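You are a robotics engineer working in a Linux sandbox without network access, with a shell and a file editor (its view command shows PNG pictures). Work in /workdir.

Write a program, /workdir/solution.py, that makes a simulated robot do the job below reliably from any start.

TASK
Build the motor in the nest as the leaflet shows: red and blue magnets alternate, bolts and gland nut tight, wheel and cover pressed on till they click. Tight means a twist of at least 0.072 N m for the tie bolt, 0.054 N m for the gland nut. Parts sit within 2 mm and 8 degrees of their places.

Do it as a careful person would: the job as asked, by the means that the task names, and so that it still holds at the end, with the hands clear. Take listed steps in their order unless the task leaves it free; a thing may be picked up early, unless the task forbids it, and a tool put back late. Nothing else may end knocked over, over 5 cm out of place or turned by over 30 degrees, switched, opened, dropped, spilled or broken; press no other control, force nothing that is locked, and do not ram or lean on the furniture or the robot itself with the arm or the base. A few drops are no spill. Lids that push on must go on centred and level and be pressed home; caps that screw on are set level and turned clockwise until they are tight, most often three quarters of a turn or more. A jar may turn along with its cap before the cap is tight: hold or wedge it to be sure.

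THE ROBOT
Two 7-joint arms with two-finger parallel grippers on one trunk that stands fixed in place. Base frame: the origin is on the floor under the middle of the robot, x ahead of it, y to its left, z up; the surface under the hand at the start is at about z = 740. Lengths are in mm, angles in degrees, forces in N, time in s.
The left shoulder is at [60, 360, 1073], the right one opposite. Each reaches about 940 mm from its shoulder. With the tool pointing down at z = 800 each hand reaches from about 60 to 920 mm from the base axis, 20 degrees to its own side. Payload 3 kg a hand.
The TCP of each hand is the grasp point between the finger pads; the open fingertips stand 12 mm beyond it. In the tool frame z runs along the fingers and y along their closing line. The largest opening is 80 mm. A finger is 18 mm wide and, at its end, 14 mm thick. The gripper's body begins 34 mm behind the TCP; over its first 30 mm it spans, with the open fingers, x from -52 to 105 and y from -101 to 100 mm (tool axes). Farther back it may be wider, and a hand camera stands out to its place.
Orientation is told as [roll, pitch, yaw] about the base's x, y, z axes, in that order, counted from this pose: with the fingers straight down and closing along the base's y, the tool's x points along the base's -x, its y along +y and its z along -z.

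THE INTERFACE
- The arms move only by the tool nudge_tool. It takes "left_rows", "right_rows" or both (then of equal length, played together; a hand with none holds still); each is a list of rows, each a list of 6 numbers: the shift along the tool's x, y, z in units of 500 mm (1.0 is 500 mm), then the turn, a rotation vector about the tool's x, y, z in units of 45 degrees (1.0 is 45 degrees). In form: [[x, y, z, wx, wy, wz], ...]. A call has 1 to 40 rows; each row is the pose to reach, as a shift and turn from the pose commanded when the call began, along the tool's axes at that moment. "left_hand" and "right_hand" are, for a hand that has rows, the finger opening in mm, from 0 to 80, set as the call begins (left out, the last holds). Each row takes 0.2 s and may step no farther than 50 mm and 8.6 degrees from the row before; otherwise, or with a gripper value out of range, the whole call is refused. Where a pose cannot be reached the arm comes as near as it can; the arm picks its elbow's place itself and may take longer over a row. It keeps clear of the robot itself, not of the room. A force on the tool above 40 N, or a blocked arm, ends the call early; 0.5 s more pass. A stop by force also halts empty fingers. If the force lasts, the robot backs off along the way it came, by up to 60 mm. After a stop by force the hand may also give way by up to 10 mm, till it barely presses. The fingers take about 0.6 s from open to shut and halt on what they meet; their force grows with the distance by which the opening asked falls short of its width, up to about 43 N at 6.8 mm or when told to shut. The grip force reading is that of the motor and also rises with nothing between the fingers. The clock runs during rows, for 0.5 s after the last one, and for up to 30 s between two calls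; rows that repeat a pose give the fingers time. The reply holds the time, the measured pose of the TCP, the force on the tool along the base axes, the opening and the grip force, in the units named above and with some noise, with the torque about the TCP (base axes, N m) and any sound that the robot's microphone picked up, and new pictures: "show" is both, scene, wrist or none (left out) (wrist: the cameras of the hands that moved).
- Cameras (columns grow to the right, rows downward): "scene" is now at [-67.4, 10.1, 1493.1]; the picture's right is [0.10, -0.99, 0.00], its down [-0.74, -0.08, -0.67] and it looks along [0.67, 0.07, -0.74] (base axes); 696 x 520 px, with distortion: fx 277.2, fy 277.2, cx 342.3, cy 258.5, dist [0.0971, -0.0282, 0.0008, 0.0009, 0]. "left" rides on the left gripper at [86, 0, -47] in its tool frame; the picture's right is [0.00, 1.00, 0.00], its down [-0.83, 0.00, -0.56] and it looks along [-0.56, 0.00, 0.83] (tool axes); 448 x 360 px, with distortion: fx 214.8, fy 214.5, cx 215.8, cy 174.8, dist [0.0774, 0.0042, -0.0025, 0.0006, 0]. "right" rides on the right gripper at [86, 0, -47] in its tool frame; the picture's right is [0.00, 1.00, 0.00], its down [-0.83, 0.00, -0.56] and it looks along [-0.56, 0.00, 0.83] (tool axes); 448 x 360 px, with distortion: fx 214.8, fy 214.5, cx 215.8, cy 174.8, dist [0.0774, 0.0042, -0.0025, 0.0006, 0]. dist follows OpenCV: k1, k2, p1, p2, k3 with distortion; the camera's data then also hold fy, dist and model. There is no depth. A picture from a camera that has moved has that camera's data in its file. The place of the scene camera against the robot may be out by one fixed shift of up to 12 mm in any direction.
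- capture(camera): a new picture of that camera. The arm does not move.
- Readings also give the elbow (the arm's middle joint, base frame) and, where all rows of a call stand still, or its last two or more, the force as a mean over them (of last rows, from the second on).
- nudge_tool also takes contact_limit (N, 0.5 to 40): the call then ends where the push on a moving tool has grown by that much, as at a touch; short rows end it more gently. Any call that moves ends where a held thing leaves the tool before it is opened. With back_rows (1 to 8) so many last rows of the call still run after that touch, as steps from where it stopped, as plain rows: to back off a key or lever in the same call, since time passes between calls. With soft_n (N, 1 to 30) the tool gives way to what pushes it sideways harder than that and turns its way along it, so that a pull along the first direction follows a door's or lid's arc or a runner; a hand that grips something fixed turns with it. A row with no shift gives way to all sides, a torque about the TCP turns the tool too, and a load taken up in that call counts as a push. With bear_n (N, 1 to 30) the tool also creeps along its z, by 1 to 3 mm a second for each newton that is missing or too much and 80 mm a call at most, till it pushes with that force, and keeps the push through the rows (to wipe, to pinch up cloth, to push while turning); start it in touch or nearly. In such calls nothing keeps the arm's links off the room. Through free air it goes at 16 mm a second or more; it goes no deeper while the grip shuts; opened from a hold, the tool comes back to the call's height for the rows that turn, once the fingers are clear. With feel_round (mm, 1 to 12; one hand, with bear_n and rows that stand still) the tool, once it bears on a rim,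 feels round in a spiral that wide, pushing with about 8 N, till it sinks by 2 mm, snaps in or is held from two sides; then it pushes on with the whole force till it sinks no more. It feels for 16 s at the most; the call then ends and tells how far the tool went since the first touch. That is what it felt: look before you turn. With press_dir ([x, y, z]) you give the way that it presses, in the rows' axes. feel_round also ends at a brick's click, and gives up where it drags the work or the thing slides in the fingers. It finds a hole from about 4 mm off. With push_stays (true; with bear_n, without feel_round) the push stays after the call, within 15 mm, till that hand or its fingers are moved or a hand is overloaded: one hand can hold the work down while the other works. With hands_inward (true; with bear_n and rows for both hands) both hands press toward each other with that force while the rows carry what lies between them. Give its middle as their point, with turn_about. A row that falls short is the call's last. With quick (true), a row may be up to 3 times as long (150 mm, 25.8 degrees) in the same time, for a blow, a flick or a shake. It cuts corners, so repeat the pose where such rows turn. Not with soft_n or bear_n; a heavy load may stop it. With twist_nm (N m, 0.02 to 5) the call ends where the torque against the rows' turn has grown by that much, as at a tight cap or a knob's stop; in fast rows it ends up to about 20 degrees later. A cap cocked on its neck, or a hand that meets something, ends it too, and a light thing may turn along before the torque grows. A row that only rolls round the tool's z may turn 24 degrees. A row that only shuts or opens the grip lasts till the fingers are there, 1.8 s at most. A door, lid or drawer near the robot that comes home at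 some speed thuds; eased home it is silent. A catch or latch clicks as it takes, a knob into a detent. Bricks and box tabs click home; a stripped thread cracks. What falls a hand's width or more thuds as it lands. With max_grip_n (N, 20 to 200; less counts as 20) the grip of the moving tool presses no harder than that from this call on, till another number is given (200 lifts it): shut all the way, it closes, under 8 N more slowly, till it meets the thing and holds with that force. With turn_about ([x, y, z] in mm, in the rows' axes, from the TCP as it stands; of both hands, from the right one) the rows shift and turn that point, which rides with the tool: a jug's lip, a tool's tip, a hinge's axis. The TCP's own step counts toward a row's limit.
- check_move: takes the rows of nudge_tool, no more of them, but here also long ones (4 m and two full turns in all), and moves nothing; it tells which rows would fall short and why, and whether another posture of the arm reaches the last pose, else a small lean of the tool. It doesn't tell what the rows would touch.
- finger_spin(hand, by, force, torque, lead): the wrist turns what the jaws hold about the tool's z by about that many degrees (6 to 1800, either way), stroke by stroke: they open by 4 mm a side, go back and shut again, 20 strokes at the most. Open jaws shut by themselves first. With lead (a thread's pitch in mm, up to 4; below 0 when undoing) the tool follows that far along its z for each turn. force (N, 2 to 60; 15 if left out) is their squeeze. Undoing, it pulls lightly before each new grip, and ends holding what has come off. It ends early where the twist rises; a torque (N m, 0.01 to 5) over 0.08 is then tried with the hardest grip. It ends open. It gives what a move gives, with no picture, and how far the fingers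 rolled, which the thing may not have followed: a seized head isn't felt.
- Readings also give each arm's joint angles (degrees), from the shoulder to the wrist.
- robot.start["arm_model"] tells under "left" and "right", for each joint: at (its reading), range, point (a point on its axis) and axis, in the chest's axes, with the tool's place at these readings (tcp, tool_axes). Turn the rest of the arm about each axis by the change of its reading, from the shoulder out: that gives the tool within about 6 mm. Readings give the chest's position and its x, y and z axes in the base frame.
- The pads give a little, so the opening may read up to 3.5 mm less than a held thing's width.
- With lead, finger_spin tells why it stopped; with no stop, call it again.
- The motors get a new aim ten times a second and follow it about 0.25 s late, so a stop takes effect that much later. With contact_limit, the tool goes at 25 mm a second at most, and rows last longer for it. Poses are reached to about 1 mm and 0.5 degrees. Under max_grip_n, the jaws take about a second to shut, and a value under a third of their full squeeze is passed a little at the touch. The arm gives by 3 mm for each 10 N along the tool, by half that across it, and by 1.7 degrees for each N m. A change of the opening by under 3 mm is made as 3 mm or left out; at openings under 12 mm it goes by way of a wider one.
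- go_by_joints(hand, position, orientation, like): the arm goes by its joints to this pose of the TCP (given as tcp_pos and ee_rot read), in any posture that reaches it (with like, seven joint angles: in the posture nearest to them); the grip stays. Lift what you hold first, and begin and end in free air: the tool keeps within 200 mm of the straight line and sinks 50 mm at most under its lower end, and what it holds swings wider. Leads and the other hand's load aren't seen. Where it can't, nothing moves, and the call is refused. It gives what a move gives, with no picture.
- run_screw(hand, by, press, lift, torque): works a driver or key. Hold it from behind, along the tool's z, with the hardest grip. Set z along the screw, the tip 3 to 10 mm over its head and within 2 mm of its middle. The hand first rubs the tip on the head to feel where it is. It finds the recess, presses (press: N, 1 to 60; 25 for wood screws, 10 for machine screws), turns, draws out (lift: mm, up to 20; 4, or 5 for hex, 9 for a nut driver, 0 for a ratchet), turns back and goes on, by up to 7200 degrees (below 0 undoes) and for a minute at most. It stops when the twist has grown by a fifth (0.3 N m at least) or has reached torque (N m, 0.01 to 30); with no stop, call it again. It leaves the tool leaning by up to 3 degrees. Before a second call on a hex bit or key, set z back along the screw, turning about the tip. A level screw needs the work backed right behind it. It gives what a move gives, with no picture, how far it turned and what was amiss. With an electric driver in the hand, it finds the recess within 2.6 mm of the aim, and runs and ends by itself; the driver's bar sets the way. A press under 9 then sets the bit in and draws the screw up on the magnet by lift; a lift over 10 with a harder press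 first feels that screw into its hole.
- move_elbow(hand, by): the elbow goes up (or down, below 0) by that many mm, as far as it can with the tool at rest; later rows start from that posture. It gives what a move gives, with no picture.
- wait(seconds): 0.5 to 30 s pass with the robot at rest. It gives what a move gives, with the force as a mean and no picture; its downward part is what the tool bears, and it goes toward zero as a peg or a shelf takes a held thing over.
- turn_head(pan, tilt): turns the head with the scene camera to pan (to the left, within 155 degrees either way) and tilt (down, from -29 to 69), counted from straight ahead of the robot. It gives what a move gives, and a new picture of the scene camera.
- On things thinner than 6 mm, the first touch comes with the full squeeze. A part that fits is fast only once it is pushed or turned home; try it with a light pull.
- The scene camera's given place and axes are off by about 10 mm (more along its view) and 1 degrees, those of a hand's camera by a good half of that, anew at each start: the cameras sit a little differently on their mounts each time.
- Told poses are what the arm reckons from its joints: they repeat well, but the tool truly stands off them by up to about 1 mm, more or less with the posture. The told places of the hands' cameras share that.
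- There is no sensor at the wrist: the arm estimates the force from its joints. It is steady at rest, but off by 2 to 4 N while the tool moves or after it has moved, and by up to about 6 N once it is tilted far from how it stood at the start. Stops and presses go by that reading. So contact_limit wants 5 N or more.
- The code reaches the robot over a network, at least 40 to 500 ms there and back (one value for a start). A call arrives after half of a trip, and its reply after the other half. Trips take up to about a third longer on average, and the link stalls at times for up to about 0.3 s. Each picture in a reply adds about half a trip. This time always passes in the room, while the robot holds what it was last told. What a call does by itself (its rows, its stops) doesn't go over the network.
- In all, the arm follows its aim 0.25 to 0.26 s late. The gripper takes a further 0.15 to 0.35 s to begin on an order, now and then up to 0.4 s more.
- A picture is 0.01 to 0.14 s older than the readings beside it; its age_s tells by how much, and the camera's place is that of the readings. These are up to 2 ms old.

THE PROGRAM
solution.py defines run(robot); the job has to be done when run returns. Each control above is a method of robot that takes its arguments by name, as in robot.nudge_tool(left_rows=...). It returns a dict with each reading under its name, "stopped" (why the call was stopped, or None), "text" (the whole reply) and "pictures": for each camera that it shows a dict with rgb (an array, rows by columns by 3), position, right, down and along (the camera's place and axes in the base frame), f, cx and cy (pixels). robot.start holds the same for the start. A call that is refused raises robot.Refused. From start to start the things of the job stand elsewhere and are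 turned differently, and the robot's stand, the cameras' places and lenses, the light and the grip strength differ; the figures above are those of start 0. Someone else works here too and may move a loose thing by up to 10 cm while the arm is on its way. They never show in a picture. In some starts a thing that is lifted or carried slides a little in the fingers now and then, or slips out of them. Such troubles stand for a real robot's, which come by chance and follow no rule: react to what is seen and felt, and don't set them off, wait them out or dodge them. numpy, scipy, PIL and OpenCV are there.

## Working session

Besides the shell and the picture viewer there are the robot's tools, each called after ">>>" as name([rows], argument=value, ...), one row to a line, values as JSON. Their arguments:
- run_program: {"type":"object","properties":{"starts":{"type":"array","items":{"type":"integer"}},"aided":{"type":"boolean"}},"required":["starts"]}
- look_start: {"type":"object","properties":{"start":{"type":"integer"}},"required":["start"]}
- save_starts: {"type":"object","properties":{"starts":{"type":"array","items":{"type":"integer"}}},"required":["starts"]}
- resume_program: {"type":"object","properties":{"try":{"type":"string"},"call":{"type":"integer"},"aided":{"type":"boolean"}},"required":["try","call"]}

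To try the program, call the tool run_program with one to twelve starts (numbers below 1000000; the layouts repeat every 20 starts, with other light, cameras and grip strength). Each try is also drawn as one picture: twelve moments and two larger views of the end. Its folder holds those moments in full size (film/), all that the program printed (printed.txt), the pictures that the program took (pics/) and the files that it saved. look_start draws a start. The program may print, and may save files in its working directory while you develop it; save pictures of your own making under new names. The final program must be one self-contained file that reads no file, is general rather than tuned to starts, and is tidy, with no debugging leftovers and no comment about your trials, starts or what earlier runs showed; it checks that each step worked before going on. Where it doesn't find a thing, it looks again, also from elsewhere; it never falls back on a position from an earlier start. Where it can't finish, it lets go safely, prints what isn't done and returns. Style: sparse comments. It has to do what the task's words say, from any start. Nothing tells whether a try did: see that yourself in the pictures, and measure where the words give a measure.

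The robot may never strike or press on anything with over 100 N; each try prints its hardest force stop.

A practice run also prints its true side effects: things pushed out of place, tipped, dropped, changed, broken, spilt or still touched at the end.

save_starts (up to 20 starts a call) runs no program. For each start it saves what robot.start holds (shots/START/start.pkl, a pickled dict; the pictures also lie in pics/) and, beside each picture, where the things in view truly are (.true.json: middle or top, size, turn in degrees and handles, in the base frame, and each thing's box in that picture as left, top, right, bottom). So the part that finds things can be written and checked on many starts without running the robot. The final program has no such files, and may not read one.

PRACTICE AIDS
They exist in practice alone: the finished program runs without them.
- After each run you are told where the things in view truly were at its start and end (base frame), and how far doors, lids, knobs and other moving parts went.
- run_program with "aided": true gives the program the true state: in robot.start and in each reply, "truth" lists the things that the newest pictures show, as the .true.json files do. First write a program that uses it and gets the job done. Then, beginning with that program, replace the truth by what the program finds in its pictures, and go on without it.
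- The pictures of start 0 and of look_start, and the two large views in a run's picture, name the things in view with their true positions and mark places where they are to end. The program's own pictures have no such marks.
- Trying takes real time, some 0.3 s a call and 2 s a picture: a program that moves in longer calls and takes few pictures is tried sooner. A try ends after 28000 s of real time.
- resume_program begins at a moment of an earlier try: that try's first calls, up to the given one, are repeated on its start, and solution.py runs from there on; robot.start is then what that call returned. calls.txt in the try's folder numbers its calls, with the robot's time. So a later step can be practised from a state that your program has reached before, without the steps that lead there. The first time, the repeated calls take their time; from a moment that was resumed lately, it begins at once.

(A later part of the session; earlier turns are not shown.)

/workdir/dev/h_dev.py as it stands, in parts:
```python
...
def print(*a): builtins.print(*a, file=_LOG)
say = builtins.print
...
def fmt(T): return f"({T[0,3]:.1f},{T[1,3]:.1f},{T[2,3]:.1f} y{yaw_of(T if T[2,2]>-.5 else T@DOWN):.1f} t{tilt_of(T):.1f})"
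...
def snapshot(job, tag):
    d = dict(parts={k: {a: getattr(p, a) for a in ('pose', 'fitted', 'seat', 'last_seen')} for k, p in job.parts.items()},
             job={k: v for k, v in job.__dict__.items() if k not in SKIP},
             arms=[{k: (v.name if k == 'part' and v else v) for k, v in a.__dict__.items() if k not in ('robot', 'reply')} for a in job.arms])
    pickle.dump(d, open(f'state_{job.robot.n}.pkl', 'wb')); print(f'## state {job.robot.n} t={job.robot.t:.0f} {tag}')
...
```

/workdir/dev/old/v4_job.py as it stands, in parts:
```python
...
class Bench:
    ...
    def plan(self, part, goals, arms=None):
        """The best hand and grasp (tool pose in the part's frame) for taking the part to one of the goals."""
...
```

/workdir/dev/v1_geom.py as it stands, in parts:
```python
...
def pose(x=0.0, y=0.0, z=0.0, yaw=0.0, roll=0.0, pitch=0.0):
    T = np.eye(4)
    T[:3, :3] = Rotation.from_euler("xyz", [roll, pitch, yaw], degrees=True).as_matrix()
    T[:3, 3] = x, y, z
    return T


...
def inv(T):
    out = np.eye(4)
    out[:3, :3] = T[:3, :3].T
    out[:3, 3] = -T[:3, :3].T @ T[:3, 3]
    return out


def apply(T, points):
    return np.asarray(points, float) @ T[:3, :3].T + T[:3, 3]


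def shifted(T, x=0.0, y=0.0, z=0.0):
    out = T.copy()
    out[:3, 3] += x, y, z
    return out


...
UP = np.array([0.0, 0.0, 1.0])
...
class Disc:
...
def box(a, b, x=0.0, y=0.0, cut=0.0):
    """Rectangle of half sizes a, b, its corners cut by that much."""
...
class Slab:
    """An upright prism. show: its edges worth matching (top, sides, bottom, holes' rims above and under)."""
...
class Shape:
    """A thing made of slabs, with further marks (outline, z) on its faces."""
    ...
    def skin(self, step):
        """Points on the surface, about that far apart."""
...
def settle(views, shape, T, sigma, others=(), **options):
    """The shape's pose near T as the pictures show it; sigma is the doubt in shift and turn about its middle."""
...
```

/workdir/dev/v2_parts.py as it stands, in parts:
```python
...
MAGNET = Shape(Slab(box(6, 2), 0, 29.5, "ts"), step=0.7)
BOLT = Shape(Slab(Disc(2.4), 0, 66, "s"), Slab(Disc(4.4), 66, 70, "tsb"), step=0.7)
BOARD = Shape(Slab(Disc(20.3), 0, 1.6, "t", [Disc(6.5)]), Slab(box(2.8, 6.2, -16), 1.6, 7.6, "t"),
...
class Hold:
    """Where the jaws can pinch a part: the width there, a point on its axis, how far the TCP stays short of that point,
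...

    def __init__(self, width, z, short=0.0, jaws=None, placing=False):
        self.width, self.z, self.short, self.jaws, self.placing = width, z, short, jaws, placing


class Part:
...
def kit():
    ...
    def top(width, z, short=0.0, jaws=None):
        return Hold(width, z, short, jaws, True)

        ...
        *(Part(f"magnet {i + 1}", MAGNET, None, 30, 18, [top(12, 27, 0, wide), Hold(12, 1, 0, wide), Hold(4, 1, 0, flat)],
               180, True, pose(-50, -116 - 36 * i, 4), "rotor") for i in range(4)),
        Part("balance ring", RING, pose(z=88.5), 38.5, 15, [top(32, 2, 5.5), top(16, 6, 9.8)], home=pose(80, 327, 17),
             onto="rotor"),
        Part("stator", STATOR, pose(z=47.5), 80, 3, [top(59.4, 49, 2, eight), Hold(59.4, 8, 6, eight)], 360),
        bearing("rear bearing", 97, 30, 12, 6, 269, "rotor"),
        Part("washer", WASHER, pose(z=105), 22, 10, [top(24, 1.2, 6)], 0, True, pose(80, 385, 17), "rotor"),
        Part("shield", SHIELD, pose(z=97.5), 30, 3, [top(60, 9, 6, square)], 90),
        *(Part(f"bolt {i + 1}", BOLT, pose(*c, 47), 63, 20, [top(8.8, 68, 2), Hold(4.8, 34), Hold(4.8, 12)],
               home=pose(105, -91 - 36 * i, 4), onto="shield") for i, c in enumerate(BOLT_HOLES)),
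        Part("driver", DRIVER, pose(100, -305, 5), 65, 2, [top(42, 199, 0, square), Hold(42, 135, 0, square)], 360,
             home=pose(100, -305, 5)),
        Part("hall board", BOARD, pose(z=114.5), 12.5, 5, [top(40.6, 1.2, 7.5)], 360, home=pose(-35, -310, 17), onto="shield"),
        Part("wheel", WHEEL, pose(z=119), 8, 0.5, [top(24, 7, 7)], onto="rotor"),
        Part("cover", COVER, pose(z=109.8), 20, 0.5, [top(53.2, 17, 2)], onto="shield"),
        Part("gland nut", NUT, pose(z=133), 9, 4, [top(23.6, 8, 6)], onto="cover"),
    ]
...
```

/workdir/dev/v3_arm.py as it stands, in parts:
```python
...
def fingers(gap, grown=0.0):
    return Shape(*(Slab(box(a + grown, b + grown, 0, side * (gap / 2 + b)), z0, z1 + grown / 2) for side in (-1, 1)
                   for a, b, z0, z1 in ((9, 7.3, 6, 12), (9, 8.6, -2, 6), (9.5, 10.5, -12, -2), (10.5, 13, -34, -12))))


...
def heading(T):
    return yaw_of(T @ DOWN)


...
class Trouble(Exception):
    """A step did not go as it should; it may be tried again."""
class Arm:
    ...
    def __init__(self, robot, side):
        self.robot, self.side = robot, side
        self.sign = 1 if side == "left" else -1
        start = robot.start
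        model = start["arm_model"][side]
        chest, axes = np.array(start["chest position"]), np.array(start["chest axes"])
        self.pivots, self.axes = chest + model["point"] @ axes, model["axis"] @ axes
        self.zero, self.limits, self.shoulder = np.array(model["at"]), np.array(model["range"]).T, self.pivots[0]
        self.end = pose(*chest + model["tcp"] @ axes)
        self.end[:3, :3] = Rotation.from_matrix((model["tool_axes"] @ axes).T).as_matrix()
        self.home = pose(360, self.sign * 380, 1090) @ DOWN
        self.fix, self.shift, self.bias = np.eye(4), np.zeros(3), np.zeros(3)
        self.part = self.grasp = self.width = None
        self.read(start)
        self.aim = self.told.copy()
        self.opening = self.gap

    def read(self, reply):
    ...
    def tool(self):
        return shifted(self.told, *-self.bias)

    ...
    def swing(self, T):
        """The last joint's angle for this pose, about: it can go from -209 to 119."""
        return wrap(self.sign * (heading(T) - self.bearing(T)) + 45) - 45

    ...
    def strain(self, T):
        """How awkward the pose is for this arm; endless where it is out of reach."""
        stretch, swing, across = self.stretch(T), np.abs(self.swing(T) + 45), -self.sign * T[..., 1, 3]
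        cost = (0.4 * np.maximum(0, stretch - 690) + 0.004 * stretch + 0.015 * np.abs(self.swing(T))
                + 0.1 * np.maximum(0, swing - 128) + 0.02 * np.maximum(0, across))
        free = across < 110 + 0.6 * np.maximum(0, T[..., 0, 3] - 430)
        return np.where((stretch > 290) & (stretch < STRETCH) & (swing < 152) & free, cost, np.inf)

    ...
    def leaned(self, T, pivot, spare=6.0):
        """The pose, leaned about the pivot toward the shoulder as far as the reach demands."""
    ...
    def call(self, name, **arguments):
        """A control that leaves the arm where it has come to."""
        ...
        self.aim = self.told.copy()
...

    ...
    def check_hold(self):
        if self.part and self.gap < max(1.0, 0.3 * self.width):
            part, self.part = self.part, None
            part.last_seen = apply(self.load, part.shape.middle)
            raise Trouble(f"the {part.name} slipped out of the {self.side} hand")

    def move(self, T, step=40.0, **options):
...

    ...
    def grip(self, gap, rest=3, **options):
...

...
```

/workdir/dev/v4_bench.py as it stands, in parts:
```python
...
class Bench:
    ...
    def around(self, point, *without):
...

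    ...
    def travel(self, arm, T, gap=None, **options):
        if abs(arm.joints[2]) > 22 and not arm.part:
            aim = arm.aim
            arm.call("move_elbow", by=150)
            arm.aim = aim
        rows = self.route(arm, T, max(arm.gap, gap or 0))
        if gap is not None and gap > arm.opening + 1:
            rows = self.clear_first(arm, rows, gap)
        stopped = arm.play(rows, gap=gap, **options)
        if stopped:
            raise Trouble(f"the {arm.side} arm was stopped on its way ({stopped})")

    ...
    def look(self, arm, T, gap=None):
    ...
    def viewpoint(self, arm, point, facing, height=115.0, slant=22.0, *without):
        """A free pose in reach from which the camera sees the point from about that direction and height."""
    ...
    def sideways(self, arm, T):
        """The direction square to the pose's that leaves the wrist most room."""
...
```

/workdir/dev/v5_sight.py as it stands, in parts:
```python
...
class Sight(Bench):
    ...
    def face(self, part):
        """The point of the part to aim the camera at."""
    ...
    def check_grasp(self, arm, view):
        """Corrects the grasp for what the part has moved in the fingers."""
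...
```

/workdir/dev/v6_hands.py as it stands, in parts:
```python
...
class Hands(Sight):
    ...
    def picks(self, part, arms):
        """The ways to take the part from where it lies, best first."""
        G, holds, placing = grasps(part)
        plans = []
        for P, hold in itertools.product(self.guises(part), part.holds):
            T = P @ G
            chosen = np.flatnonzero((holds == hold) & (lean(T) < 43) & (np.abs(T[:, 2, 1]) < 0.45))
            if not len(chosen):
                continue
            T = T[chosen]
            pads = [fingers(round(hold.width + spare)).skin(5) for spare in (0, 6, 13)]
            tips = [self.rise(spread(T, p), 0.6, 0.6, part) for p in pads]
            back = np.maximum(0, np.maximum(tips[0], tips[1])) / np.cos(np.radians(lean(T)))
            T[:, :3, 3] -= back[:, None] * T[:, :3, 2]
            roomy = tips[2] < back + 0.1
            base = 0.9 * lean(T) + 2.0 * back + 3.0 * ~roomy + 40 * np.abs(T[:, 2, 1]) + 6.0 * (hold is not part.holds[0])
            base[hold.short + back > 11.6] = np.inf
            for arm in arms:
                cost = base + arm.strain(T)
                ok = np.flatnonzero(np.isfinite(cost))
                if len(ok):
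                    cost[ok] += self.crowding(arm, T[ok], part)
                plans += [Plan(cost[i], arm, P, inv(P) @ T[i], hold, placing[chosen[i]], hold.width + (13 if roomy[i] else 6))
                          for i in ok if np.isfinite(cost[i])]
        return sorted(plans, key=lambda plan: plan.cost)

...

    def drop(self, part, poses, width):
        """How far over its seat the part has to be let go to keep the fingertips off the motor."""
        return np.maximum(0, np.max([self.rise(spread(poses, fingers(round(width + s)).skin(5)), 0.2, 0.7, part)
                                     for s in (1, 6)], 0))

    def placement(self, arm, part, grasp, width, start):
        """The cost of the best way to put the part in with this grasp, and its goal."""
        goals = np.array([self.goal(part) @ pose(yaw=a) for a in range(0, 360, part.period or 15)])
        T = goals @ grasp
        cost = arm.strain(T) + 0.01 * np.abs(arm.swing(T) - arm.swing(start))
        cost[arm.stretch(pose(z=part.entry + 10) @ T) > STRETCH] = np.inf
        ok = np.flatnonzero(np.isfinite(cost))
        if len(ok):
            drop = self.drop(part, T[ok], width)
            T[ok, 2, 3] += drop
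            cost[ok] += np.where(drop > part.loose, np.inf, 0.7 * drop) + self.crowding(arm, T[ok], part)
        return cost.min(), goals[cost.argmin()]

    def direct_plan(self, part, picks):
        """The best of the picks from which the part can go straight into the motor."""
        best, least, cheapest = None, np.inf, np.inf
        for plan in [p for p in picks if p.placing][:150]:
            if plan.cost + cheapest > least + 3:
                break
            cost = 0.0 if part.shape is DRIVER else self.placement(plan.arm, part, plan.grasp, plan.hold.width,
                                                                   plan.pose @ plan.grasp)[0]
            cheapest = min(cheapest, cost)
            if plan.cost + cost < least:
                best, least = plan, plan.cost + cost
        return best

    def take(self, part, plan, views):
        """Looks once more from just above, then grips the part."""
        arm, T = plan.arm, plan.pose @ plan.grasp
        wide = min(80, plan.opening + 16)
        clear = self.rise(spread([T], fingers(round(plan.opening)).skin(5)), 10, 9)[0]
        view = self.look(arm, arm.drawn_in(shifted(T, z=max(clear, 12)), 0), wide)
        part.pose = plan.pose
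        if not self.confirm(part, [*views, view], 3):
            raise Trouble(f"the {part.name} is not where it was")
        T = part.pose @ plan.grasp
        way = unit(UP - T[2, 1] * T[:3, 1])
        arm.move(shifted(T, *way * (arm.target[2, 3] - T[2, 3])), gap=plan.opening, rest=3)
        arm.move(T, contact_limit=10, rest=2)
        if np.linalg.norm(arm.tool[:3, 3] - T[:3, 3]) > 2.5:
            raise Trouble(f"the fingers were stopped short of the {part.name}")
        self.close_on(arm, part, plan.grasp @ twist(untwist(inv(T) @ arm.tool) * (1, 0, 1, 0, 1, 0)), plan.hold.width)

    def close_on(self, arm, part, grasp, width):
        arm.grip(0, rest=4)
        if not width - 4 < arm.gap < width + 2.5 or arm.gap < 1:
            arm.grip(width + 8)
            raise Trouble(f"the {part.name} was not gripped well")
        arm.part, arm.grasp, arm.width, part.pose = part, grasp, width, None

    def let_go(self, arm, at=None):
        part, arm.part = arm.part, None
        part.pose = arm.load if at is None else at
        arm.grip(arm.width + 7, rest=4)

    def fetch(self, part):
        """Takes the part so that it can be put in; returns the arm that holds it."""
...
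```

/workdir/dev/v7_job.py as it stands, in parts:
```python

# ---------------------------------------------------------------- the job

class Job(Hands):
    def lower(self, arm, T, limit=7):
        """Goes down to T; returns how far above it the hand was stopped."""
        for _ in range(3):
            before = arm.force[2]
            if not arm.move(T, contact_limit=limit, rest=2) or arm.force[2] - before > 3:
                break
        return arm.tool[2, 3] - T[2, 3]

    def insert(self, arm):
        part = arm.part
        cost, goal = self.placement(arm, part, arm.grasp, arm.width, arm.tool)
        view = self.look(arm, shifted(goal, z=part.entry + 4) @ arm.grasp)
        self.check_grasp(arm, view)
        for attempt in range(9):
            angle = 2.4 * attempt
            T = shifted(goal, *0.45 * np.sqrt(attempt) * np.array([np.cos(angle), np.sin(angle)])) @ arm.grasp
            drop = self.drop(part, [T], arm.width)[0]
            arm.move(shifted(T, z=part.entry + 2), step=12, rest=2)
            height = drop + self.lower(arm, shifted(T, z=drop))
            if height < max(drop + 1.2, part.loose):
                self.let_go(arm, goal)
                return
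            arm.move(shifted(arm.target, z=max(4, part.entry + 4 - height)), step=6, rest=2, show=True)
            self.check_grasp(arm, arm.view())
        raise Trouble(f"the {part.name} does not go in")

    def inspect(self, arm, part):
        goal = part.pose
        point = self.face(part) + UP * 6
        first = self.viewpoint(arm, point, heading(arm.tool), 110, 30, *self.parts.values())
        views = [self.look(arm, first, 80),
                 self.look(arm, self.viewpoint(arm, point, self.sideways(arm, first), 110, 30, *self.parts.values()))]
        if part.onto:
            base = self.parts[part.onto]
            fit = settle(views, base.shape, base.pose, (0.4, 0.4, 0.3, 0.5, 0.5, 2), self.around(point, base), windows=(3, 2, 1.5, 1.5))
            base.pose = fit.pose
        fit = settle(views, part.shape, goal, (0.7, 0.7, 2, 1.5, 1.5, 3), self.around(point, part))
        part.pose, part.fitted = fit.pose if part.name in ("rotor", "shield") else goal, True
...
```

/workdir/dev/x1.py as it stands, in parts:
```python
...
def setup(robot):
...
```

```bash
cd /workdir/dev; cat h_dev.py h_log.py mk.py x1.py x2.py x3.py dv.py lay.py; ls ../runs; nproc; free -g
```

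```text
# ================= dev harness
import pickle, time, os, traceback, builtins, warnings
np.set_printoptions(precision=2, suppress=True, linewidth=190)
_LOG = open('log.txt', 'w', buffering=1)
def print(*a): builtins.print(*a, file=_LOG)
say = builtins.print
TRUE_NAME = {"flange": "flange", "rotor": "rotor", "stator": "stator", "shield": "shield", "wheel": "wheel", "cover": "cover", "gland nut": "nut", "hall board": "board", "balance ring": "ring", "washer": "washer"}
def tn(name): return TRUE_NAME.get(name) or [w for w in ('bearing', 'magnet', 'bolt', 'driver') if w in name][0]
class Spy:
    def __init__(s, robot, n0=0):
        s._r = robot; s.start = robot.start; s.n = n0; s.truth = {}; s.latest = []; s.note(robot.start); s.Refused = robot.Refused; s.t = 0; s.hard = ''
    def note(s, o):
        if o.get('truth'):
            s.latest = o['truth']
            for t in o['truth']: s.truth[t['name']] = t
    def __getattr__(s, name):
        f = getattr(s._r, name)
        def g(**k):
            o = f(**k); s.n += 1; s.note(o); s.t = o.get('t', s.t)
            known = ("stops so far", 'left_', 'right_', 't:', 'chest', 'head', 'left joints', 'right joints', 'truth')
            extra = [l for l in o['text'].split('\n') if not l.startswith(known) and l != s.hard]
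            for l in extra:
                if l.startswith('hardest press'): s.hard = l
            if extra and name not in ('capture',):
                t = ' | '.join(extra)
                for a, b in (("; the commanded pose now lies on the row's line, as far along as the tool got", ''), ('the force on the tool changed by as much as was asked', 'touch'), ('; the commanded pose is now the measured one', ''), ('stopped in row', 'row'), (' hand)', ')')): t = t.replace(a, b)
                print(f'   [{s.n} {name.replace("nudge_tool", "")}]', t[:300])
            return o
        return g
def fmt(T): return f"({T[0,3]:.1f},{T[1,3]:.1f},{T[2,3]:.1f} y{yaw_of(T if T[2,2]>-.5 else T@DOWN):.1f} t{tilt_of(T):.1f})"
SKIP = ('robot', 'arms', 'parts')
def snapshot(job, tag):
    d = dict(parts={k: {a: getattr(p, a) for a in ('pose', 'fitted', 'seat', 'last_seen')} for k, p in job.parts.items()},
             job={k: v for k, v in job.__dict__.items() if k not in SKIP},
             arms=[{k: (v.name if k == 'part' and v else v) for k, v in a.__dict__.items() if k not in ('robot', 'reply')} for a in job.arms])
    pickle.dump(d, open(f'state_{job.robot.n}.pkl', 'wb')); print(f'## state {job.robot.n} t={job.robot.t:.0f} {tag}')
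def restore(job, d):
    for k, v in d['parts'].items(): job.parts[k].__dict__.update(v)
    job.__dict__.update(d['job'])
    for a, s in zip(job.arms, d['arms']):
        a.__dict__.update(s)
        if a.part: a.part = job.parts[a.part]
        a.reply = {}
def truths(job, name, near, within=60):
    return [t for t in job.robot.latest if t['name'].endswith(tn(name)) and np.linalg.norm(np.array(t['centre'][:2]) - near[:2]) < within]
def tt(job, name, near, within=45, rel=None):
    rel = job.nest[:3, 3] if rel is None else rel
    ts = sorted(truths(job, name, near, within), key=lambda t: np.linalg.norm(np.array(t['centre']) - near))[:1]
    return ' '.join(f"TRUE{np.round(np.array(t['centre']) - rel).astype(int).tolist()} z{t['foot_top_z'][0]-740:.0f}..{t['foot_top_z'][1]-740:.0f} y{t['yaw']:.0f} t{t['tilt']}" for t in ts)
def after(cls, name):
    def deco(hook):
        f = getattr(cls, name)
        def g(self, *a, **k):
            r = f(self, *a, **k); hook(self, r, *a, **k); return r
        setattr(cls, name, g)
    return deco
JOB = [None]
@after(Arm, 'view')
def _(arm, v):
    job = JOB[0]
    pickle.dump(dict(f=v.f, c=v.c, dist=v.dist, told=v.told, camera=v.camera, tool=v.tool, gap=arm.gap, side=arm.side, truth=job.robot.latest, nest=job.nest, part=arm.part and arm.part.name, grasp=arm.grasp,
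                     other=(job.other(arm).tool, job.other(arm).gap), png=cv2.imencode('.png', v.rgb)[1], poses={k: p.pose for k, p in job.parts.items()}), open(f'view_{job.robot.n:04d}.pkl', 'wb'))
    v.n = job.robot.n
_settle = settle
def settle(views, shape, T, *a, **k):
    fit = _settle(views, shape, T, *a, **k); LAST[:] = [fit]; return fit
LAST = []
@after(Sight, 'calibrate')
def _(job, f, arm): print('calibrated', arm.side, f.x, round(f.score, 2), 'bias', arm.bias)
@after(Sight, 'confirm')
def _(job, ok, part, views, span): print(f'   confirm v{views[-1].n}', ok, round(LAST[0].score, 2), LAST[0].x, fmt(LAST[0].pose), tt(job, part.name, apply(LAST[0].pose, part.shape.middle), rel=np.array([0, 0, 740])))
@after(Sight, 'check_grasp')
def _(job, f, arm, view): print(f'   in hand v{view.n}', round(f.score, 2), f.x, 'load', fmt(inv(job.nest) @ arm.load), tt(job, arm.part.name, apply(arm.load, arm.part.shape.middle)), 'j3', arm.joints[2])
@after(Hands, 'close_on')
def _(job, r, arm, part, grasp, width): print('   gripped', arm.side, fmt(grasp), 'lean', round(lean(arm.tool)), 'gap', arm.gap, 'j', arm.joints)
@after(Job, 'lower')
def _(job, h, arm, T, limit=0): print(f'   lowered to {h:.1f}', fmt(inv(job.nest) @ arm.load), 'force', arm.force)
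@after(Job, 'inspect')
def _(job, f, arm, part): print('   inspect', round(f.score, 2), f.x, tt(job, part.name, part.middle), '| base', part.onto and fmt(inv(job.nest) @ job.parts[part.onto].pose))
import sys,os,glob,pickle,base64
src=''.join(open(f).read() for f in sorted(glob.glob('v[0-9]_*.py')))
if sys.argv[1]!='final':
    src+=open('h_dev.py').read()+open('h_log.py').read()
    if len(sys.argv)>3:
        d=glob.glob(f'../runs/{sys.argv[2]}*')[0]
        src+=f"\nimport base64\nN0={sys.argv[3]}\nSTATE=pickle.loads(base64.b64decode({base64.b64encode(open(f'{d}/state_{sys.argv[3]}.pkl','rb').read())!r}))\n"
    else: src+="\nN0=0\nSTATE=None\n"
    src+=open(sys.argv[1]).read()
open('../solution.py','w').write(src)
compile(src,'s','exec')
START16 = {"flange":(412,68,-48),"stator":(430,-134,210),"shield":(508,291,-47),"rotor":(725,112,91),"wheel":(610,-397,0),"cover":(451,-458,0),"gland nut":(323,-277,0)}
def setup(robot):
    robot=Spy(robot,N0); job=JOB[0]=Job(robot)
    if STATE: restore(job,STATE); return job
    job.nest=pose(570,-50,740)
    for arm in job.arms: job.calibrate(arm)
    for k,p in job.parts.items():
        p.pose = job.nest@p.home if p.home is not None else pose(*START16[k][:2],740,START16[k][2])
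    for i,s in zip((1,2,3,4),(1,3,0,2)): job.parts[f'magnet {i}'].seat=pose(*SLOTS[s],59,90*(s+1))
    snapshot(job,'calibrated')
    return job
START16 = {"flange":(412,68,-48),"stator":(430,-134,210),"shield":(508,291,-47),"rotor":(725,112,91),"wheel":(610,-397,0),"cover":(451,-458,0),"gland nut":(323,-277,0)}
def setup(robot):
    robot=Spy(robot,N0); job=JOB[0]=Job(robot)
    if STATE: restore(job,STATE); return job
    job.nest=pose(570,-50,740)
    for arm in job.arms: job.calibrate(arm)
    for k,p in job.parts.items():
        p.pose = job.nest@p.home if p.home is not None else pose(*START16[k][:2],740,START16[k][2])
    for i,s in zip((1,2,3,4),(1,3,0,2)): job.parts[f'magnet {i}'].seat=pose(*SLOTS[s],59,90*(s+1))
    snapshot(job,'calibrated')
    return job
def run(robot):
  try:
    job=setup(robot)
    for k in list(job.parts)[:16]:
        print('==',k); job.fit(job.parts[k]); snapshot(job,k)
  except Exception as e: traceback.print_exc(file=_LOG); say('ERR',e)
START16 = {"flange":(412,68,-48),"stator":(430,-134,210),"shield":(508,291,-47),"rotor":(725,112,91),"wheel":(610,-397,0),"cover":(451,-458,0),"gland nut":(323,-277,0)}
def setup(robot):
    robot=Spy(robot,N0); job=JOB[0]=Job(robot)
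    if STATE: restore(job,STATE); return job
    job.nest=pose(570,-50,740)
    for arm in job.arms: job.calibrate(arm)
    for k,p in job.parts.items():
        p.pose = job.nest@p.home if p.home is not None else pose(*START16[k][:2],740,START16[k][2])
    for i,s in zip((1,2,3,4),(1,3,0,2)): job.parts[f'magnet {i}'].seat=pose(*SLOTS[s],59,90*(s+1))
    snapshot(job,'calibrated')
    return job
def run(robot):
  try:
    job=setup(robot); arm=job.arms[1]; job.send_home(job.arms[0])
    T=pose(590,-30,960,20)@DOWN
    def raw(steps,tag,rest=2,**k):
        out=[]
        for s in steps:
            rows=[list(np.r_[np.array(s)@(pose(yaw=20)@DOWN)[:3,:3]/500,0,0,0])]*(1+rest)
            arm.read(job.robot.nudge_tool(right_rows=[[float(x) for x in r] for r in rows],**k)); arm.aim=shifted(arm.aim,*s)
            e=untwist(arm.told@inv(arm.aim)); out.append('%.1f,%.1f,%.1f|%.1f,%.1f'%(*(arm.told[:3,3]-arm.aim[:3,3]),*e[3:5]))
        print(tag,'  '.join(out))
    job.travel(arm,T,rest=1); print('start',arm.told[:3,3]-arm.aim[:3,3])
    raw([(0,0,0)]*3,'rest')
    raw([(0,0,-2)]*6,'down2')
    raw([(0,0,-2)]*6,'down2 limit',contact_limit=8)
    raw([(0,0,12)]*2,'up12')
    raw([(0,0,-3)]*6,'down3 rest5',rest=5)
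    raw([(0,0,0)]*3,'rest')
    raw([(.6,0,0)]*4+[(0,-.6,0)]*4,'side.6')
    raw([(.3,0,0)]*4+[(0,-.3,0)]*4,'side.3')
    raw([(0,0,5),(0,0,-5)]*3,'updown5')
    raw([(0,0,-1)]*8,'down1')
  except Exception as e: traceback.print_exc(file=_LOG); say('ERR',e)
import pickle,os,glob,time
from PIL import Image, ImageDraw
HERE=os.path.dirname(os.path.abspath(__file__))
for f in sorted(f for f in os.listdir(HERE) if f[0]=='v' and f[1].isdigit() and f.endswith('.py')):
    exec(compile(open(os.path.join(HERE,f)).read(),f,'exec'))
np.set_printoptions(precision=2,suppress=True,linewidth=170)
def fmt(T): return f"({T[0,3]:.1f},{T[1,3]:.1f},{T[2,3]:.1f} y{yaw_of(T if T[2,2]>-.5 else T@DOWN):.1f} t{tilt_of(T):.1f})"
def rdir(run): return glob.glob(f'/workdir/runs/{run}*')[0]
def load(run,n):
    d=pickle.load(open(f'{rdir(run)}/view_{n:04d}.pkl','rb'))
    rgb=d['rgb'] if 'rgb' in d else cv2.imdecode(d['png'],1)
    t=d['told']
    v=View(dict(rgb=rgb,f=d['f'][0],fy=d['f'][1],cx=d['c'][0],cy=d['c'][1],dist=d['dist'],right=t[:3,0],down=t[:3,1],along=t[:3,2],position=t[:3,3]))
    v.camera=d['camera']; v.tool=d['tool']; v.blockers=[(fingers(round(d['gap']),1.0),v.tool)]; v.d=d; v.n=n
    return v
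def numbers(run): return sorted(int(f[-8:-4]) for f in glob.glob(f'{rdir(run)}/view_*.pkl'))
class Fake:
    Refused=Exception
    def __init__(s,n=16): s.start=pickle.load(open(f'/workdir/shots/{n}/start.pkl','rb'))
def job_at(v,layout=16):
    job=Job(Fake(layout)); job.nest=v.d['nest']
    for k,T in v.d['poses'].items(): job.parts[k].pose=T
    return job
def overlay(view,items,others=(),scale=4,half=None,lab='',gain=1.2,size=None,dots=True):
    pts=[visible_edges(view,sh,inv(view.camera)@T,others)[3] for sh,T in items]
    uv=np.vstack(pts+[view.project(apply(items[0][1],items[0][0].middle)[None])]); c=(uv.min(0)+uv.max(0))/2
    if half is None: half=int((uv.max(0)-uv.min(0)).max()/2+10)
    if size: scale=size/(2*half)
    u0,v0=np.round(c-half).astype(int)
    im=Image.fromarray(np.clip(view.image*gain,0,255).astype('uint8')).crop((u0,v0,u0+2*half,v0+2*half)).resize((int(2*half*scale),)*2,Image.BICUBIC)
    d=ImageDraw.Draw(im)
    for p,col in zip(pts if dots else [],[(255,0,255),(0,255,255),(255,255,0),(255,0,0)]*3):
        for u,v in (p-(u0,v0)+.5)*scale: d.rectangle([u-.5,v-.5,u+.5,v+.5],fill=col)
    im=im.rotate(180); ImageDraw.Draw(im).text((3,3),lab,fill=(255,255,0)); return im
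def whole(v,lab='',gain=1.1,scale=1):
    im=Image.fromarray(np.clip(v.image*gain,0,255).astype('uint8')).rotate(180); im=im.resize((int(im.size[0]*scale),int(im.size[1]*scale))); ImageDraw.Draw(im).text((3,3),lab or str(getattr(v,'n','')),fill=(255,255,0)); return im
def grid(ims,cols,out='/tmp/a.png'):
    w=max(i.size[0] for i in ims);h=max(i.size[1] for i in ims); W=Image.new('RGB',(w*min(cols,len(ims)),h*((len(ims)+cols-1)//cols)))
    for i,m in enumerate(ims): W.paste(m,((i%cols)*w,i//cols*h))
    W.save(out)
def dims(views,shape,T,others=(),window=2):
    A={}
    for v in views:
        Q=inv(v.camera)@T; P,N,ids,uv,n=visible_edges(v,shape,Q,others)
        r,w=nearest_edges(v,uv,n,window)
        a=((v.pixels(apply(Q,P+.01*N))-uv)*n).sum(1)/.01; b=((v.pixels(apply(Q,P+[0,0,.01]))-uv)*n).sum(1)/.01
        for i in set(ids):
            k=ids==i; A.setdefault(i,[]).append(np.c_[a[k],b[k],r[k],w[k],np.hypot(P[k,0],P[k,1]),P[k,2]])
    for i in sorted(A):
        M=np.vstack(A[i]); s=np.zeros(2)
        for _ in range(8):
            w=M[:,3]/(1+((M[:,2]-M[:,:2]@s)/.6)**2)**2; s=np.linalg.solve(M[:,:2].T@(M[:,:2]*w[:,None])+np.eye(2)*.5,M[:,:2].T@(w*M[:,2]))
        print(f'   curve {i} r~{M[:,4].mean():.1f} z~{M[:,5].mean():.1f} n={len(M)} dr={s[0]:+.2f} dz={s[1]:+.2f} w={M[:,3].mean():.2f} fit={w.mean():.2f}')
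import pickle,json,glob,numpy as np
N=pickle.load(open('/workdir/dev/nests.pkl','rb'))
L={}
for s in range(20):
    T={}
    for f in glob.glob(f'/workdir/shots/{s}/pics/*.true.json'):
        d=json.load(open(f))
        for t in (d if isinstance(d,list) else d.get('things',d)):
            T[t['name']]=t
    L[s]=T
if __name__=='__main__':
    print(L[0].keys()); print(list(L[0].values())[0])
    for s in range(20):
        out=[]
        for k in ('flange','stator','shield','rotor','cover','wheel','nut'):
            t=[v for n,v in L[s].items() if n.endswith(k)]
            out.append(f"{k[:3]}({t[0]['centre'][0]:.0f},{t[0]['centre'][1]:.0f})" if t else f'{k[:3]}(?)')
        st=pickle.load(open(f'/workdir/shots/{s}/start.pkl','rb'))
        print(s,np.round(N[s][:2]).astype(int),' '.join(out),'| L',np.round(st['left_tcp_pos']).astype(int),'R',np.round(st['right_tcp_pos']).astype(int),st['head pan, tilt'])
002_start3
003_start19
004_start16
005_start16
006_start16
007_start16
008_start16
009_start16
010_start16
011_start16
012_start16
013_start36
013_start56
013_start76
013_start96
014_start36
015_start116
015_start136
015_start36
015_start56
016_start36
016_start56
017_start36
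2
               total        used        free      shared  buff/cache   available
Mem:               3           0           3           0           0           3
Swap:              0           0           0
```

```bash
cd /workdir; ls runs/016_start36 | head -30; ls runs/016_start36/film; tail -40 runs/016_start36/log.txt; python3 dev/lay.py | tail -20
```

```text
calls.txt
film
film.png
log.txt
pics
printed.txt
solution.py
state_101.pkl
state_112.pkl
state_125.pkl
state_139.pkl
state_152.pkl
state_163.pkl
state_174.pkl
state_188.pkl
state_199.pkl
state_210.pkl
state_222.pkl
state_26.pkl
state_41.pkl
state_52.pkl
state_63.pkl
state_78.pkl
state_90.pkl
view_0003.pkl
view_0004.pkl
view_0005.pkl
view_0007.pkl
view_0009.pkl
view_0010.pkl
00_0s.png
01_29s.png
02_57s.png
03_93s.png
04_119s.png
05_156s.png
06_205s.png
07_257s.png
08_325s.png
09_435s.png
10_546s.png
11_678s.png
   confirm v165 True 0.63 [-0.17 -0.1  -0.07  0.2   0.19  0.28] (507.8,290.9,739.9 y-46.7 t0.3) TRUE[508, 291, 12] z0..23 y-47 t0
   gripped left (-0.4,0.0,15.2 y0.0 t179.9) lean 0 gap 59.4 j [ 26.4  26.6 -12.9 142.3  24.3  13.1 -55.5]
   in hand v169 0.63 [-0.45  0.03  0.15  0.12 -0.16  0.24] load (0.4,-0.6,132.3 y-90.3 t0.6) TRUE[0, 0, 144] z132..157 y-90 t1 j3 -8.7
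   lowered to -0.5 (-0.1,0.3,97.0 y-89.9 t0.1) force [ 0.4  0.9 -2.3]
   inspect 0.74 [ 0.04  0.47 -0.06  0.25  0.28 -0.02] TRUE[0, 1, 109] z97..120 y-90 t0 | base None
## state 174 t=528 shield
== bolt 1
   [175 move_elbow] left hand out of reach, approached as far as the arm can: row 1
   confirm v178 True 0.74 [-0.09  0.36 -0.03 -0.12  0.32  0.  ] (674.4,-140.6,744.0 y-0.0 t0.3) TRUE[675, -141, 39] z4..74 y-90 t0
   confirm v179 True 0.63 [ 0.04  0.26 -0.47  0.26  0.05  0.  ] (674.7,-140.5,743.5 y-0.0 t0.3) TRUE[675, -141, 39] z4..74 y-90 t0
   gripped right (0.1,0.0,70.4 y15.0 t179.8) lean 0 gap 7.8 j [ 26.2  38.4  -7.1 103.3   7.3  38.5  -0.2]
   in hand v183 0.59 [-0.03 -0.09 -0.44 -0.08 -0.28 -0.  ] load (23.9,24.9,114.7 y29.8 t0.7) TRUE[24, 24, 151] z116..186 y-60 t0 j3 -2.4
   lowered to -0.2 (23.1,24.2,52.6 y29.8 t0.3) force [-0.3 -1.1  2.8]
   inspect 0.59 [-0.01 -0.11 -0.11  0.08  0.05 -0.  ] TRUE[23, 24, 82] z47..117 y-59 t0 | base (0.2,1.0,97.6 y-90.1 t0.1)
## state 188 t=570 bolt 1
== bolt 2
   confirm v189 True 0.76 [ 0.31 -0.3  -0.07  0.07 -0.1   0.  ] (675.0,-176.2,743.9 y-0.0 t0.1) TRUE[675, -177, 39] z4..74 y-90 t0
   confirm v190 True 0.65 [ 0.29 -0.53 -0.08 -0.22 -0.15 -0.  ] (675.0,-176.6,743.9 y-0.0 t0.3) TRUE[675, -177, 39] z4..74 y-90 t0
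   gripped right (-0.1,-0.0,69.7 y15.0 t179.8) lean 0 gap 7.8 j [ 26.8  37.4 -10.6 105.7   9.8  37.9  -4.4]
   in hand v194 0.65 [-0.01 -0.15 -0.25  0.42  0.04  0.  ] load (-23.7,23.7,114.2 y-60.1 t0.6) TRUE[-24, 24, 149] z114..184 y-150 t1 j3 -17.9
   lowered to 0.0 (-23.0,24.4,53.4 y-60.1 t0.3) force [-1.3 -0.9  2.1]
   inspect 0.7 [-0.44 -0.46 -0.48  0.46  0.61 -0.  ] TRUE[-24, 24, 82] z47..117 y-151 t0 | base (-0.2,1.3,97.4 y-90.5 t0.2)
## state 199 t=605 bolt 2
== bolt 3
   confirm v200 True 0.81 [ 0.31 -0.5  -0.09  0.1  -0.02  0.  ] (675.0,-212.4,743.9 y-0.0 t0.1) TRUE[675, -213, 39] z4..74 y-90 t0
   confirm v201 True 0.67 [ 0.16 -0.18 -0.41  0.34  0.03  0.  ] (674.8,-211.9,743.6 y-0.0 t0.3) TRUE[675, -213, 39] z4..74 y-90 t0
   gripped right (-0.3,-0.2,69.8 y30.0 t179.9) lean 1 gap 7.8 j [ 24.4  36.2 -11.4 108.   12.2  36.9 -24.3]
   in hand v205 0.61 [ 0.    0.01  0.43  0.55 -0.29 -0.  ] load (-23.4,-22.9,113.7 y14.4 t0.7) TRUE[-24, -23, 149] z114..184 y-75 t1 j3 -6.8
   lowered to -0.7 (-24.1,-22.8,51.9 y14.5 t0.2) force [-1.1  1.3  2.7]
   inspect 0.57 [-0.07 -0.87  1.   -1.05 -0.13  0.01] TRUE[-24, -23, 82] z47..117 y-75 t0 | base (-0.6,0.6,97.3 y-89.9 t0.5)
## state 210 t=640 bolt 3
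== bolt 4
   confirm v211 True 0.55 [-0.15  0.61 -0.05 -0.01  0.02  0.  ] (675.5,-249.3,744.0 y-0.0 t0.0) TRUE[675, -249, 39] z4..74 y-90 t0
   confirm v212 True 0.63 [-0.02  0.5   0.07  0.31  0.19  0.  ] (674.5,-248.2,744.1 y-0.0 t0.4) TRUE[675, -249, 39] z4..74 y-90 t0
   gripped right (0.0,-0.0,70.3 y-60.0 t179.7) lean 0 gap 7.8 j [ 35.3  38.1 -25.9 109.   25.8  38.6  54.1]
   in hand v216 0.68 [ 0.01 -0.1   0.38  0.1   0.07 -0.  ] load (23.3,-22.3,113.4 y15.0 t0.6) TRUE[24, -23, 149] z114..184 y-75 t0 j3 -26.0
   lowered to -0.1 (22.7,-22.3,51.9 y15.0 t0.6) force [-0.6 -0.2  1.4]
   [220 move_elbow] right hand out of reach, approached as far as the arm can: row 1
   inspect 0.66 [ 0.29 -0.27  0.15 -0.04  0.12  0.  ] TRUE[23, -23, 82] z47..117 y-75 t0 | base (0.2,0.2,97.4 y-90.6 t0.3)
## state 222 t=678 bolt 4
0 [620 150] fla(596,248) sta(731,636) shi(785,540) rot(476,79) cov(?) whe(?) nut(?) | L [ 455  305 1029] R [ 651 -127 1054] [6.0, 47.8]
1 [670 100] fla(503,-61) sta(666,546) shi(635,359) rot(659,242) cov(?) whe(?) nut(?) | L [ 508  255 1007] R [ 491 -166 1007] [8.2, 47.0]
2 [720 -50] fla(860,-36) sta(614,393) shi(443,85) rot(755,418) cov(?) whe(?) nut(?) | L [ 520  123 1015] R [ 521 -389 1016] [0.7, 47.1]
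3 [620   0] fla(745,54) sta(770,483) shi(493,400) rot(565,24) cov(?) whe(?) nut(?) | L [ 510  130 1099] R [ 487 -308 1002] [4.1, 46.1]
4 [720 -50] fla(514,90) sta(621,-22) shi(905,293) rot(582,313) cov(?) whe(?) nut(?) | L [ 635  202 1026] R [ 490 -267 1068] [-2.5, 45.5]
5 [670   0] fla(793,25) sta(638,310) shi(871,302) rot(691,395) cov(?) whe(?) nut(?) | L [ 529  112 1068] R [ 539 -324 1008] [-5.5, 45.0]
6 [570  50] fla(732,419) sta(521,296) shi(365,402) rot(814,367) cov(?) whe(?) nut(?) | L [ 595  333 1008] R [ 626 -274 1012] [5.5, 50.3]
7 [570   0] fla(728,173) sta(447,-13) shi(718,383) rot(682,14) cov(?) whe(?) nut(?) | L [ 643  199 1011] R [ 507 -275 1014] [-1.2, 48.4]
8 [670  50] fla(571,22) sta(483,374) shi(633,241) rot(847,305) cov(?) whe(?) nut(?) | L [ 542  211 1058] R [ 611 -228 1017] [9.8, 47.8]
9 [620 100] fla(432,396) sta(493,283) shi(595,463) rot(455,85) cov(?) whe(?) nut(?) | L [ 486  352 1052] R [ 509 -120 1048] [13.5, 47.9]
10 [670 100] fla(641,559) sta(880,458) shi(852,562) rot(830,76) cov(?) whe(?) nut(?) | L [ 519  317 1053] R [ 555 -186 1010] [6.8, 43.5]
11 [670 150] fla(570,337) sta(521,110) shi(447,473) rot(819,342) cov(?) whe(?) nut(?) | L [ 538  349 1064] R [ 554 -120 1055] [11.1, 48.5]
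12 [620 100] fla(606,318) sta(489,80) shi(494,512) rot(522,272) cov(?) whe(?) nut(?) | L [ 591  261 1004] R [ 561 -217 1004] [14.9, 48.7]
13 [620 100] fla(522,256) sta(797,451) shi(582,368) rot(477,159) cov(?) whe(?) nut(?) | L [ 502  230 1049] R [ 554 -165  997] [3.5, 48.5]
14 [620   0] fla(508,1) sta(778,342) shi(410,-9) rot(432,333) cov(?) whe(?) nut(?) | L [ 573  166 1029] R [ 499 -273 1043] [4.4, 50.3]
15 [620   0] fla(640,-159) sta(775,341) shi(627,240) rot(623,463) cov(?) whe(?) nut(?) | L [ 608  179 1072] R [ 486 -245 1049] [6.1, 50.9]
16 [570 -50] fla(412,68) sta(430,-134) shi(508,291) rot(725,112) cov(?) whe(?) nut(?) | L [618 197 997] R [ 491 -382 1005] [-7.7, 51.6]
17 [620 150] fla(599,475) sta(578,301) shi(519,179) rot(765,254) cov(?) whe(?) nut(?) | L [ 485  312 1049] R [ 405  -60 1079] [9.3, 47.8]
18 [570 100] fla(567,583) sta(472,69) shi(748,504) rot(666,193) cov(?) whe(?) nut(?) | L [ 543  366 1010] R [ 582 -150 1018] [14.8, 50.8]
19 [620   0] fla(848,358) sta(444,-18) shi(767,179) rot(726,14) cov(?) whe(?) nut(?) | L [586 193 997] R [ 600 -251 1099] [-2.6, 48.4]
```

View /workdir/start0/pics/000_scene.png

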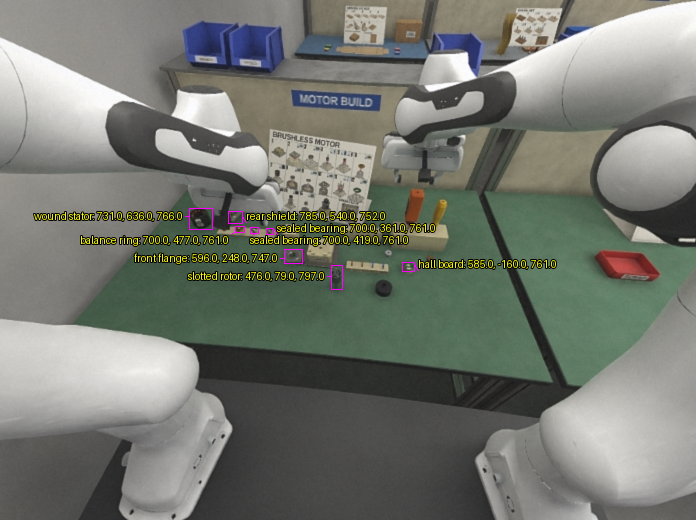

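```bash
cd /workdir/dev; python3 - <<'E'
import re
def sub(f,a,b):
    s=open(f).read(); assert a in s,(f,a); open(f,'w').write(s.replace(a,b))
sub('v3_arm.py','''    return Shape(*(Slab(box(a + grown, b + grown, 0, side * (gap / 2 + b)), z0, z1 + grown / 2) for side in (-1, 1)
                   for a, b, z0, z1 in ((9, 7.3, 6, 12), (9, 8.6, -2, 6), (9.5, 10.5, -12, -2), (10.5, 13, -34, -12))))''',
'''    steps = ((9, 0, 14.6, 6, 12), (9, 0, 18, -6, 6), (9.5, 4, 21, -14, -6), (10.5, 4, 26, -34, -14))
    return Shape(*(Slab(box(a + grown, (outer - inner) / 2 + grown, 0, side * (gap + inner + outer) / 2), z0, z1 + grown / 2)
                   for side in (-1, 1) for a, inner, outer, z0, z1 in steps))''')
sub('v3_arm.py','(stretch > 290)','(stretch > 215)')
sub('v2_parts.py','''63, 20, [top(8.8, 68, 2), Hold(4.8, 34), Hold(4.8, 12)]''','''63, 24, [top(4.4, 56), Hold(4.4, 34), Hold(4.4, 12)]''')
sub('v2_parts.py','BOLT = Shape(Slab(Disc(2.4), 0, 66, "s")','BOLT = Shape(Slab(Disc(2.15), 0.6, 66, "s")')
sub('v4_bench.py','> 22 and not','> 28 and not')
E
grep -n "run_screw" -r ../runs/013_start36/calls.txt | head; grep -n -i "screw\|click\|twist" ../runs/013_start36/printed.txt | head -20
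```

```text
183:183 520.5 s run_screw
178:   [183 run_screw] heard: click | turned: 0.0 | stopped: the twist has grown
197:heard: click
199:stopped: the twist has grown
```

```bash
cd /workdir/dev; python3 - <<'E'
def sub(f,a,b,n=1):
    s=open(f).read(); assert a in s,(f,a); open(f,'w').write(s.replace(a,b))
sub('v2_parts.py','''    def __init__(self, width, z, short=0.0, jaws=None, placing=False):
        self.width, self.z, self.short, self.jaws, self.placing = width, z, short, jaws, placing
''','''    def __init__(self, width, z, short=0.0, jaws=None, placing=False, girth=0.0):
        self.width, self.z, self.short, self.jaws, self.placing = width, z, short, jaws, placing
        self.girth = max(girth, width)
''')
sub('v2_parts.py','[top(4.4, 56), Hold(4.4, 34), Hold(4.4, 12)]','[Hold(4.4, 56, 0, None, True, 8.8), Hold(4.4, 34), Hold(4.4, 12)]')
sub('v2_parts.py','BOARD = ','BOLT_HOLE = Shape(Slab(Disc(4), 62, 63, "h", [Disc(2.55)]), step=0.7)\nBOARD = ')
sub('v3_arm.py','self.part = self.grasp = self.width = None','self.part = self.grasp = self.hold = None')
sub('v3_arm.py','0.3 * self.width','0.3 * self.hold.width')
sub('v6_hands.py','fingers(round(hold.width + spare)).skin(5) for spare in (0, 6, 13)]','fingers(round(gap)).skin(5) for gap in (hold.width, hold.girth + 6, hold.girth + 13)]')
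sub('v6_hands.py','hold.width + (13 if','hold.girth + (13 if')
sub('v6_hands.py','def drop(self, part, poses, width):','def drop(self, part, poses, hold):')
sub('v6_hands.py','''fingers(round(width + s)).skin(5)), 0.2, 0.7, part)
                                     for s in (1, 6)], 0))''','''fingers(round(gap)).skin(5)), 0.2, 0.7, part)
                                     for gap in (hold.width + 1, hold.girth + 6)], 0))''')
sub('v6_hands.py','def placement(self, arm, part, grasp, width, start):','def placement(self, arm, part, grasp, hold, start):')
sub('v6_hands.py','self.drop(part, T[ok], width)','self.drop(part, T[ok], hold)')
sub('v6_hands.py','plan.grasp, plan.hold.width,','plan.grasp, plan.hold,')
sub('v6_hands.py','(1, 0, 1, 0, 1, 0)), plan.hold.width)','(1, 0, 1, 0, 1, 0)), plan.hold)')
sub('v6_hands.py','''    def close_on(self, arm, part, grasp, width):
        arm.grip(0, rest=4)
        if not width - 4 < arm.gap < width + 2.5 or arm.gap < 1:
            arm.grip(width + 8)''','''    def close_on(self, arm, part, grasp, hold):
        arm.grip(0, rest=4)
        if not hold.width - 4 < arm.gap < hold.girth + 2.5 or arm.gap < 1:
            arm.grip(hold.girth + 8)''')
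sub('v6_hands.py','arm.part, arm.grasp, arm.width, part.pose = part, grasp, width, None','arm.part, arm.grasp, arm.hold, part.pose = part, grasp, hold, None')
sub('v6_hands.py','arm.grip(arm.width + 7, rest=4)','arm.grip(arm.hold.girth + 7, rest=4)')
open('v7_job.py','w').write('''

# ---------------------------------------------------------------- the job

def spiral(k, step):
    return step * np.sqrt(k) * np.array([np.cos(2.4 * k), np.sin(2.4 * k)])


class Job(Hands):
    def lower(self, arm, T, entry):
        """Goes down to T, the part meeting the motor that far over it; returns how far above T the hand was stopped."""
        for _ in range(3):
            before = arm.force[2]
            stopped = arm.move(T, contact_limit=7, rest=2)
            height = arm.tool[2, 3] - T[2, 3]
            if not stopped or height < 1 or arm.force[2] - before > 3 or entry - 5 < height < entry + 1:
                break
        return height

    def insert(self, arm):
        part = arm.part
        cost, goal = self.placement(arm, part, arm.grasp, arm.hold, arm.tool)
        view = self.look(arm, shifted(goal, z=part.entry + 4) @ arm.grasp)
        for attempt in range(9):
            self.check_grasp(arm, view)
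            if part.shape is BOLT:
                hole = settle([view], BOLT_HOLE, goal, (0.8, 0.8, 0.03, 0.03, 0.03, 0.03), [(BOLT, arm.load)], windows=(2.5, 2, 1.5))
                print('   hole', round(hole.score, 2), hole.x)
                goal = hole.pose if hole.score > 0.5 else goal
            T = shifted(goal, *spiral(attempt, 0.45)) @ arm.grasp
            drop = self.drop(part, [T], arm.hold)[0]
            arm.move(shifted(T, z=part.entry + 2), step=12, rest=2)
            height = drop + self.lower(arm, shifted(T, z=drop), part.entry - drop)
            if height < max(drop + 1.2, part.loose):
                return goal
            arm.move(shifted(arm.target, z=max(4, part.entry + 4 - height)), step=6, rest=2, show=True)
            view = arm.view()
        raise Trouble(f"the {part.name} does not go in")

    def inspect(self, arm, part):
        goal = part.pose
        point = self.face(part) + UP * 6
        first = self.viewpoint(arm, point, heading(arm.tool), 110, 30, *self.parts.values())
        views = [self.look(arm, first, 80),
                 self.look(arm, self.viewpoint(arm, point, self.sideways(arm, first), 110, 30, *self.parts.values()))]
        if part.onto:
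            base = self.parts[part.onto]
            fit = settle(views, base.shape, base.pose, (0.4, 0.4, 0.3, 0.5, 0.5, 2), self.around(point, base), windows=(3, 2, 1.5, 1.5))
            base.pose = fit.pose
        fit = settle(views, part.shape, goal, (0.7, 0.7, 2, 1.5, 1.5, 3), self.around(point, part))
        part.pose, part.fitted = fit.pose if part.name in ("rotor", "shield") else goal, True
        return fit

    def fit(self, part):
        arm = self.fetch(part)
        self.let_go(arm, self.insert(arm))
        self.inspect(arm, part)

    def tighten(self, arm, bolt):
        head = apply(bolt.pose, (0, 0, 70))
        for attempt in range(7):
            tip = head + np.r_[spiral(attempt, 1.6), 6]
            poses = [arm.leaned(pose(*tip, yaw) @ arm.grasp, tip) for yaw in range(0, 360, 15)]
            T = min(poses, key=lambda T: arm.strain(T) + 0.01 * abs(arm.swing(T) - arm.swing(arm.tool)))
            self.look(arm, T)
            reply = arm.call("run_screw", by=3600, press=10, lift=4)
            print('   screw', fmt(inv(self.nest) @ arm.load), arm.gap, reply["stopped"])
            if arm.clicked:
                return
''')
sub('h_log.py','arm, part, grasp, width)','arm, part, grasp, hold)')
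sub('h_log.py','arm, T, limit=0)','arm, T, entry=0)')
E
cat > x2.py <<'E'
def run(robot):
  try:
    job=setup(robot)
    for k in [f'bolt {i}' for i in (1,2,3,4)]:
        print('==',k); job.fit(job.parts[k]); snapshot(job,k)
    d=job.parts['driver']; print('== driver')
    arm=job.fetch(d); home=arm.tool.copy(); snapshot(job,'driver taken')
    for i in (1,3,2,4): job.tighten(arm,job.parts[f'bolt {i}'])
    snapshot(job,'driven')
    job.look(arm,shifted(home,z=70))
    job.lower(arm,home,65); job.let_go(arm); job.travel(arm,shifted(home,z=80))
    for i in (1,2,3,4): job.parts[f'bolt {i}'].pose=shifted(job.parts[f'bolt {i}'].pose,z=-3)
    job.inspect(arm,job.parts['bolt 1']); snapshot(job,'driver back')
    k='hall board'; print('==',k); job.fit(job.parts[k]); snapshot(job,k)
  except Exception as e: traceback.print_exc(file=_LOG); say('ERR',e)
E
cat x1.py x2.py > x.py; python3 mk.py x.py 016_start36 174
```

```text
(no output)
```

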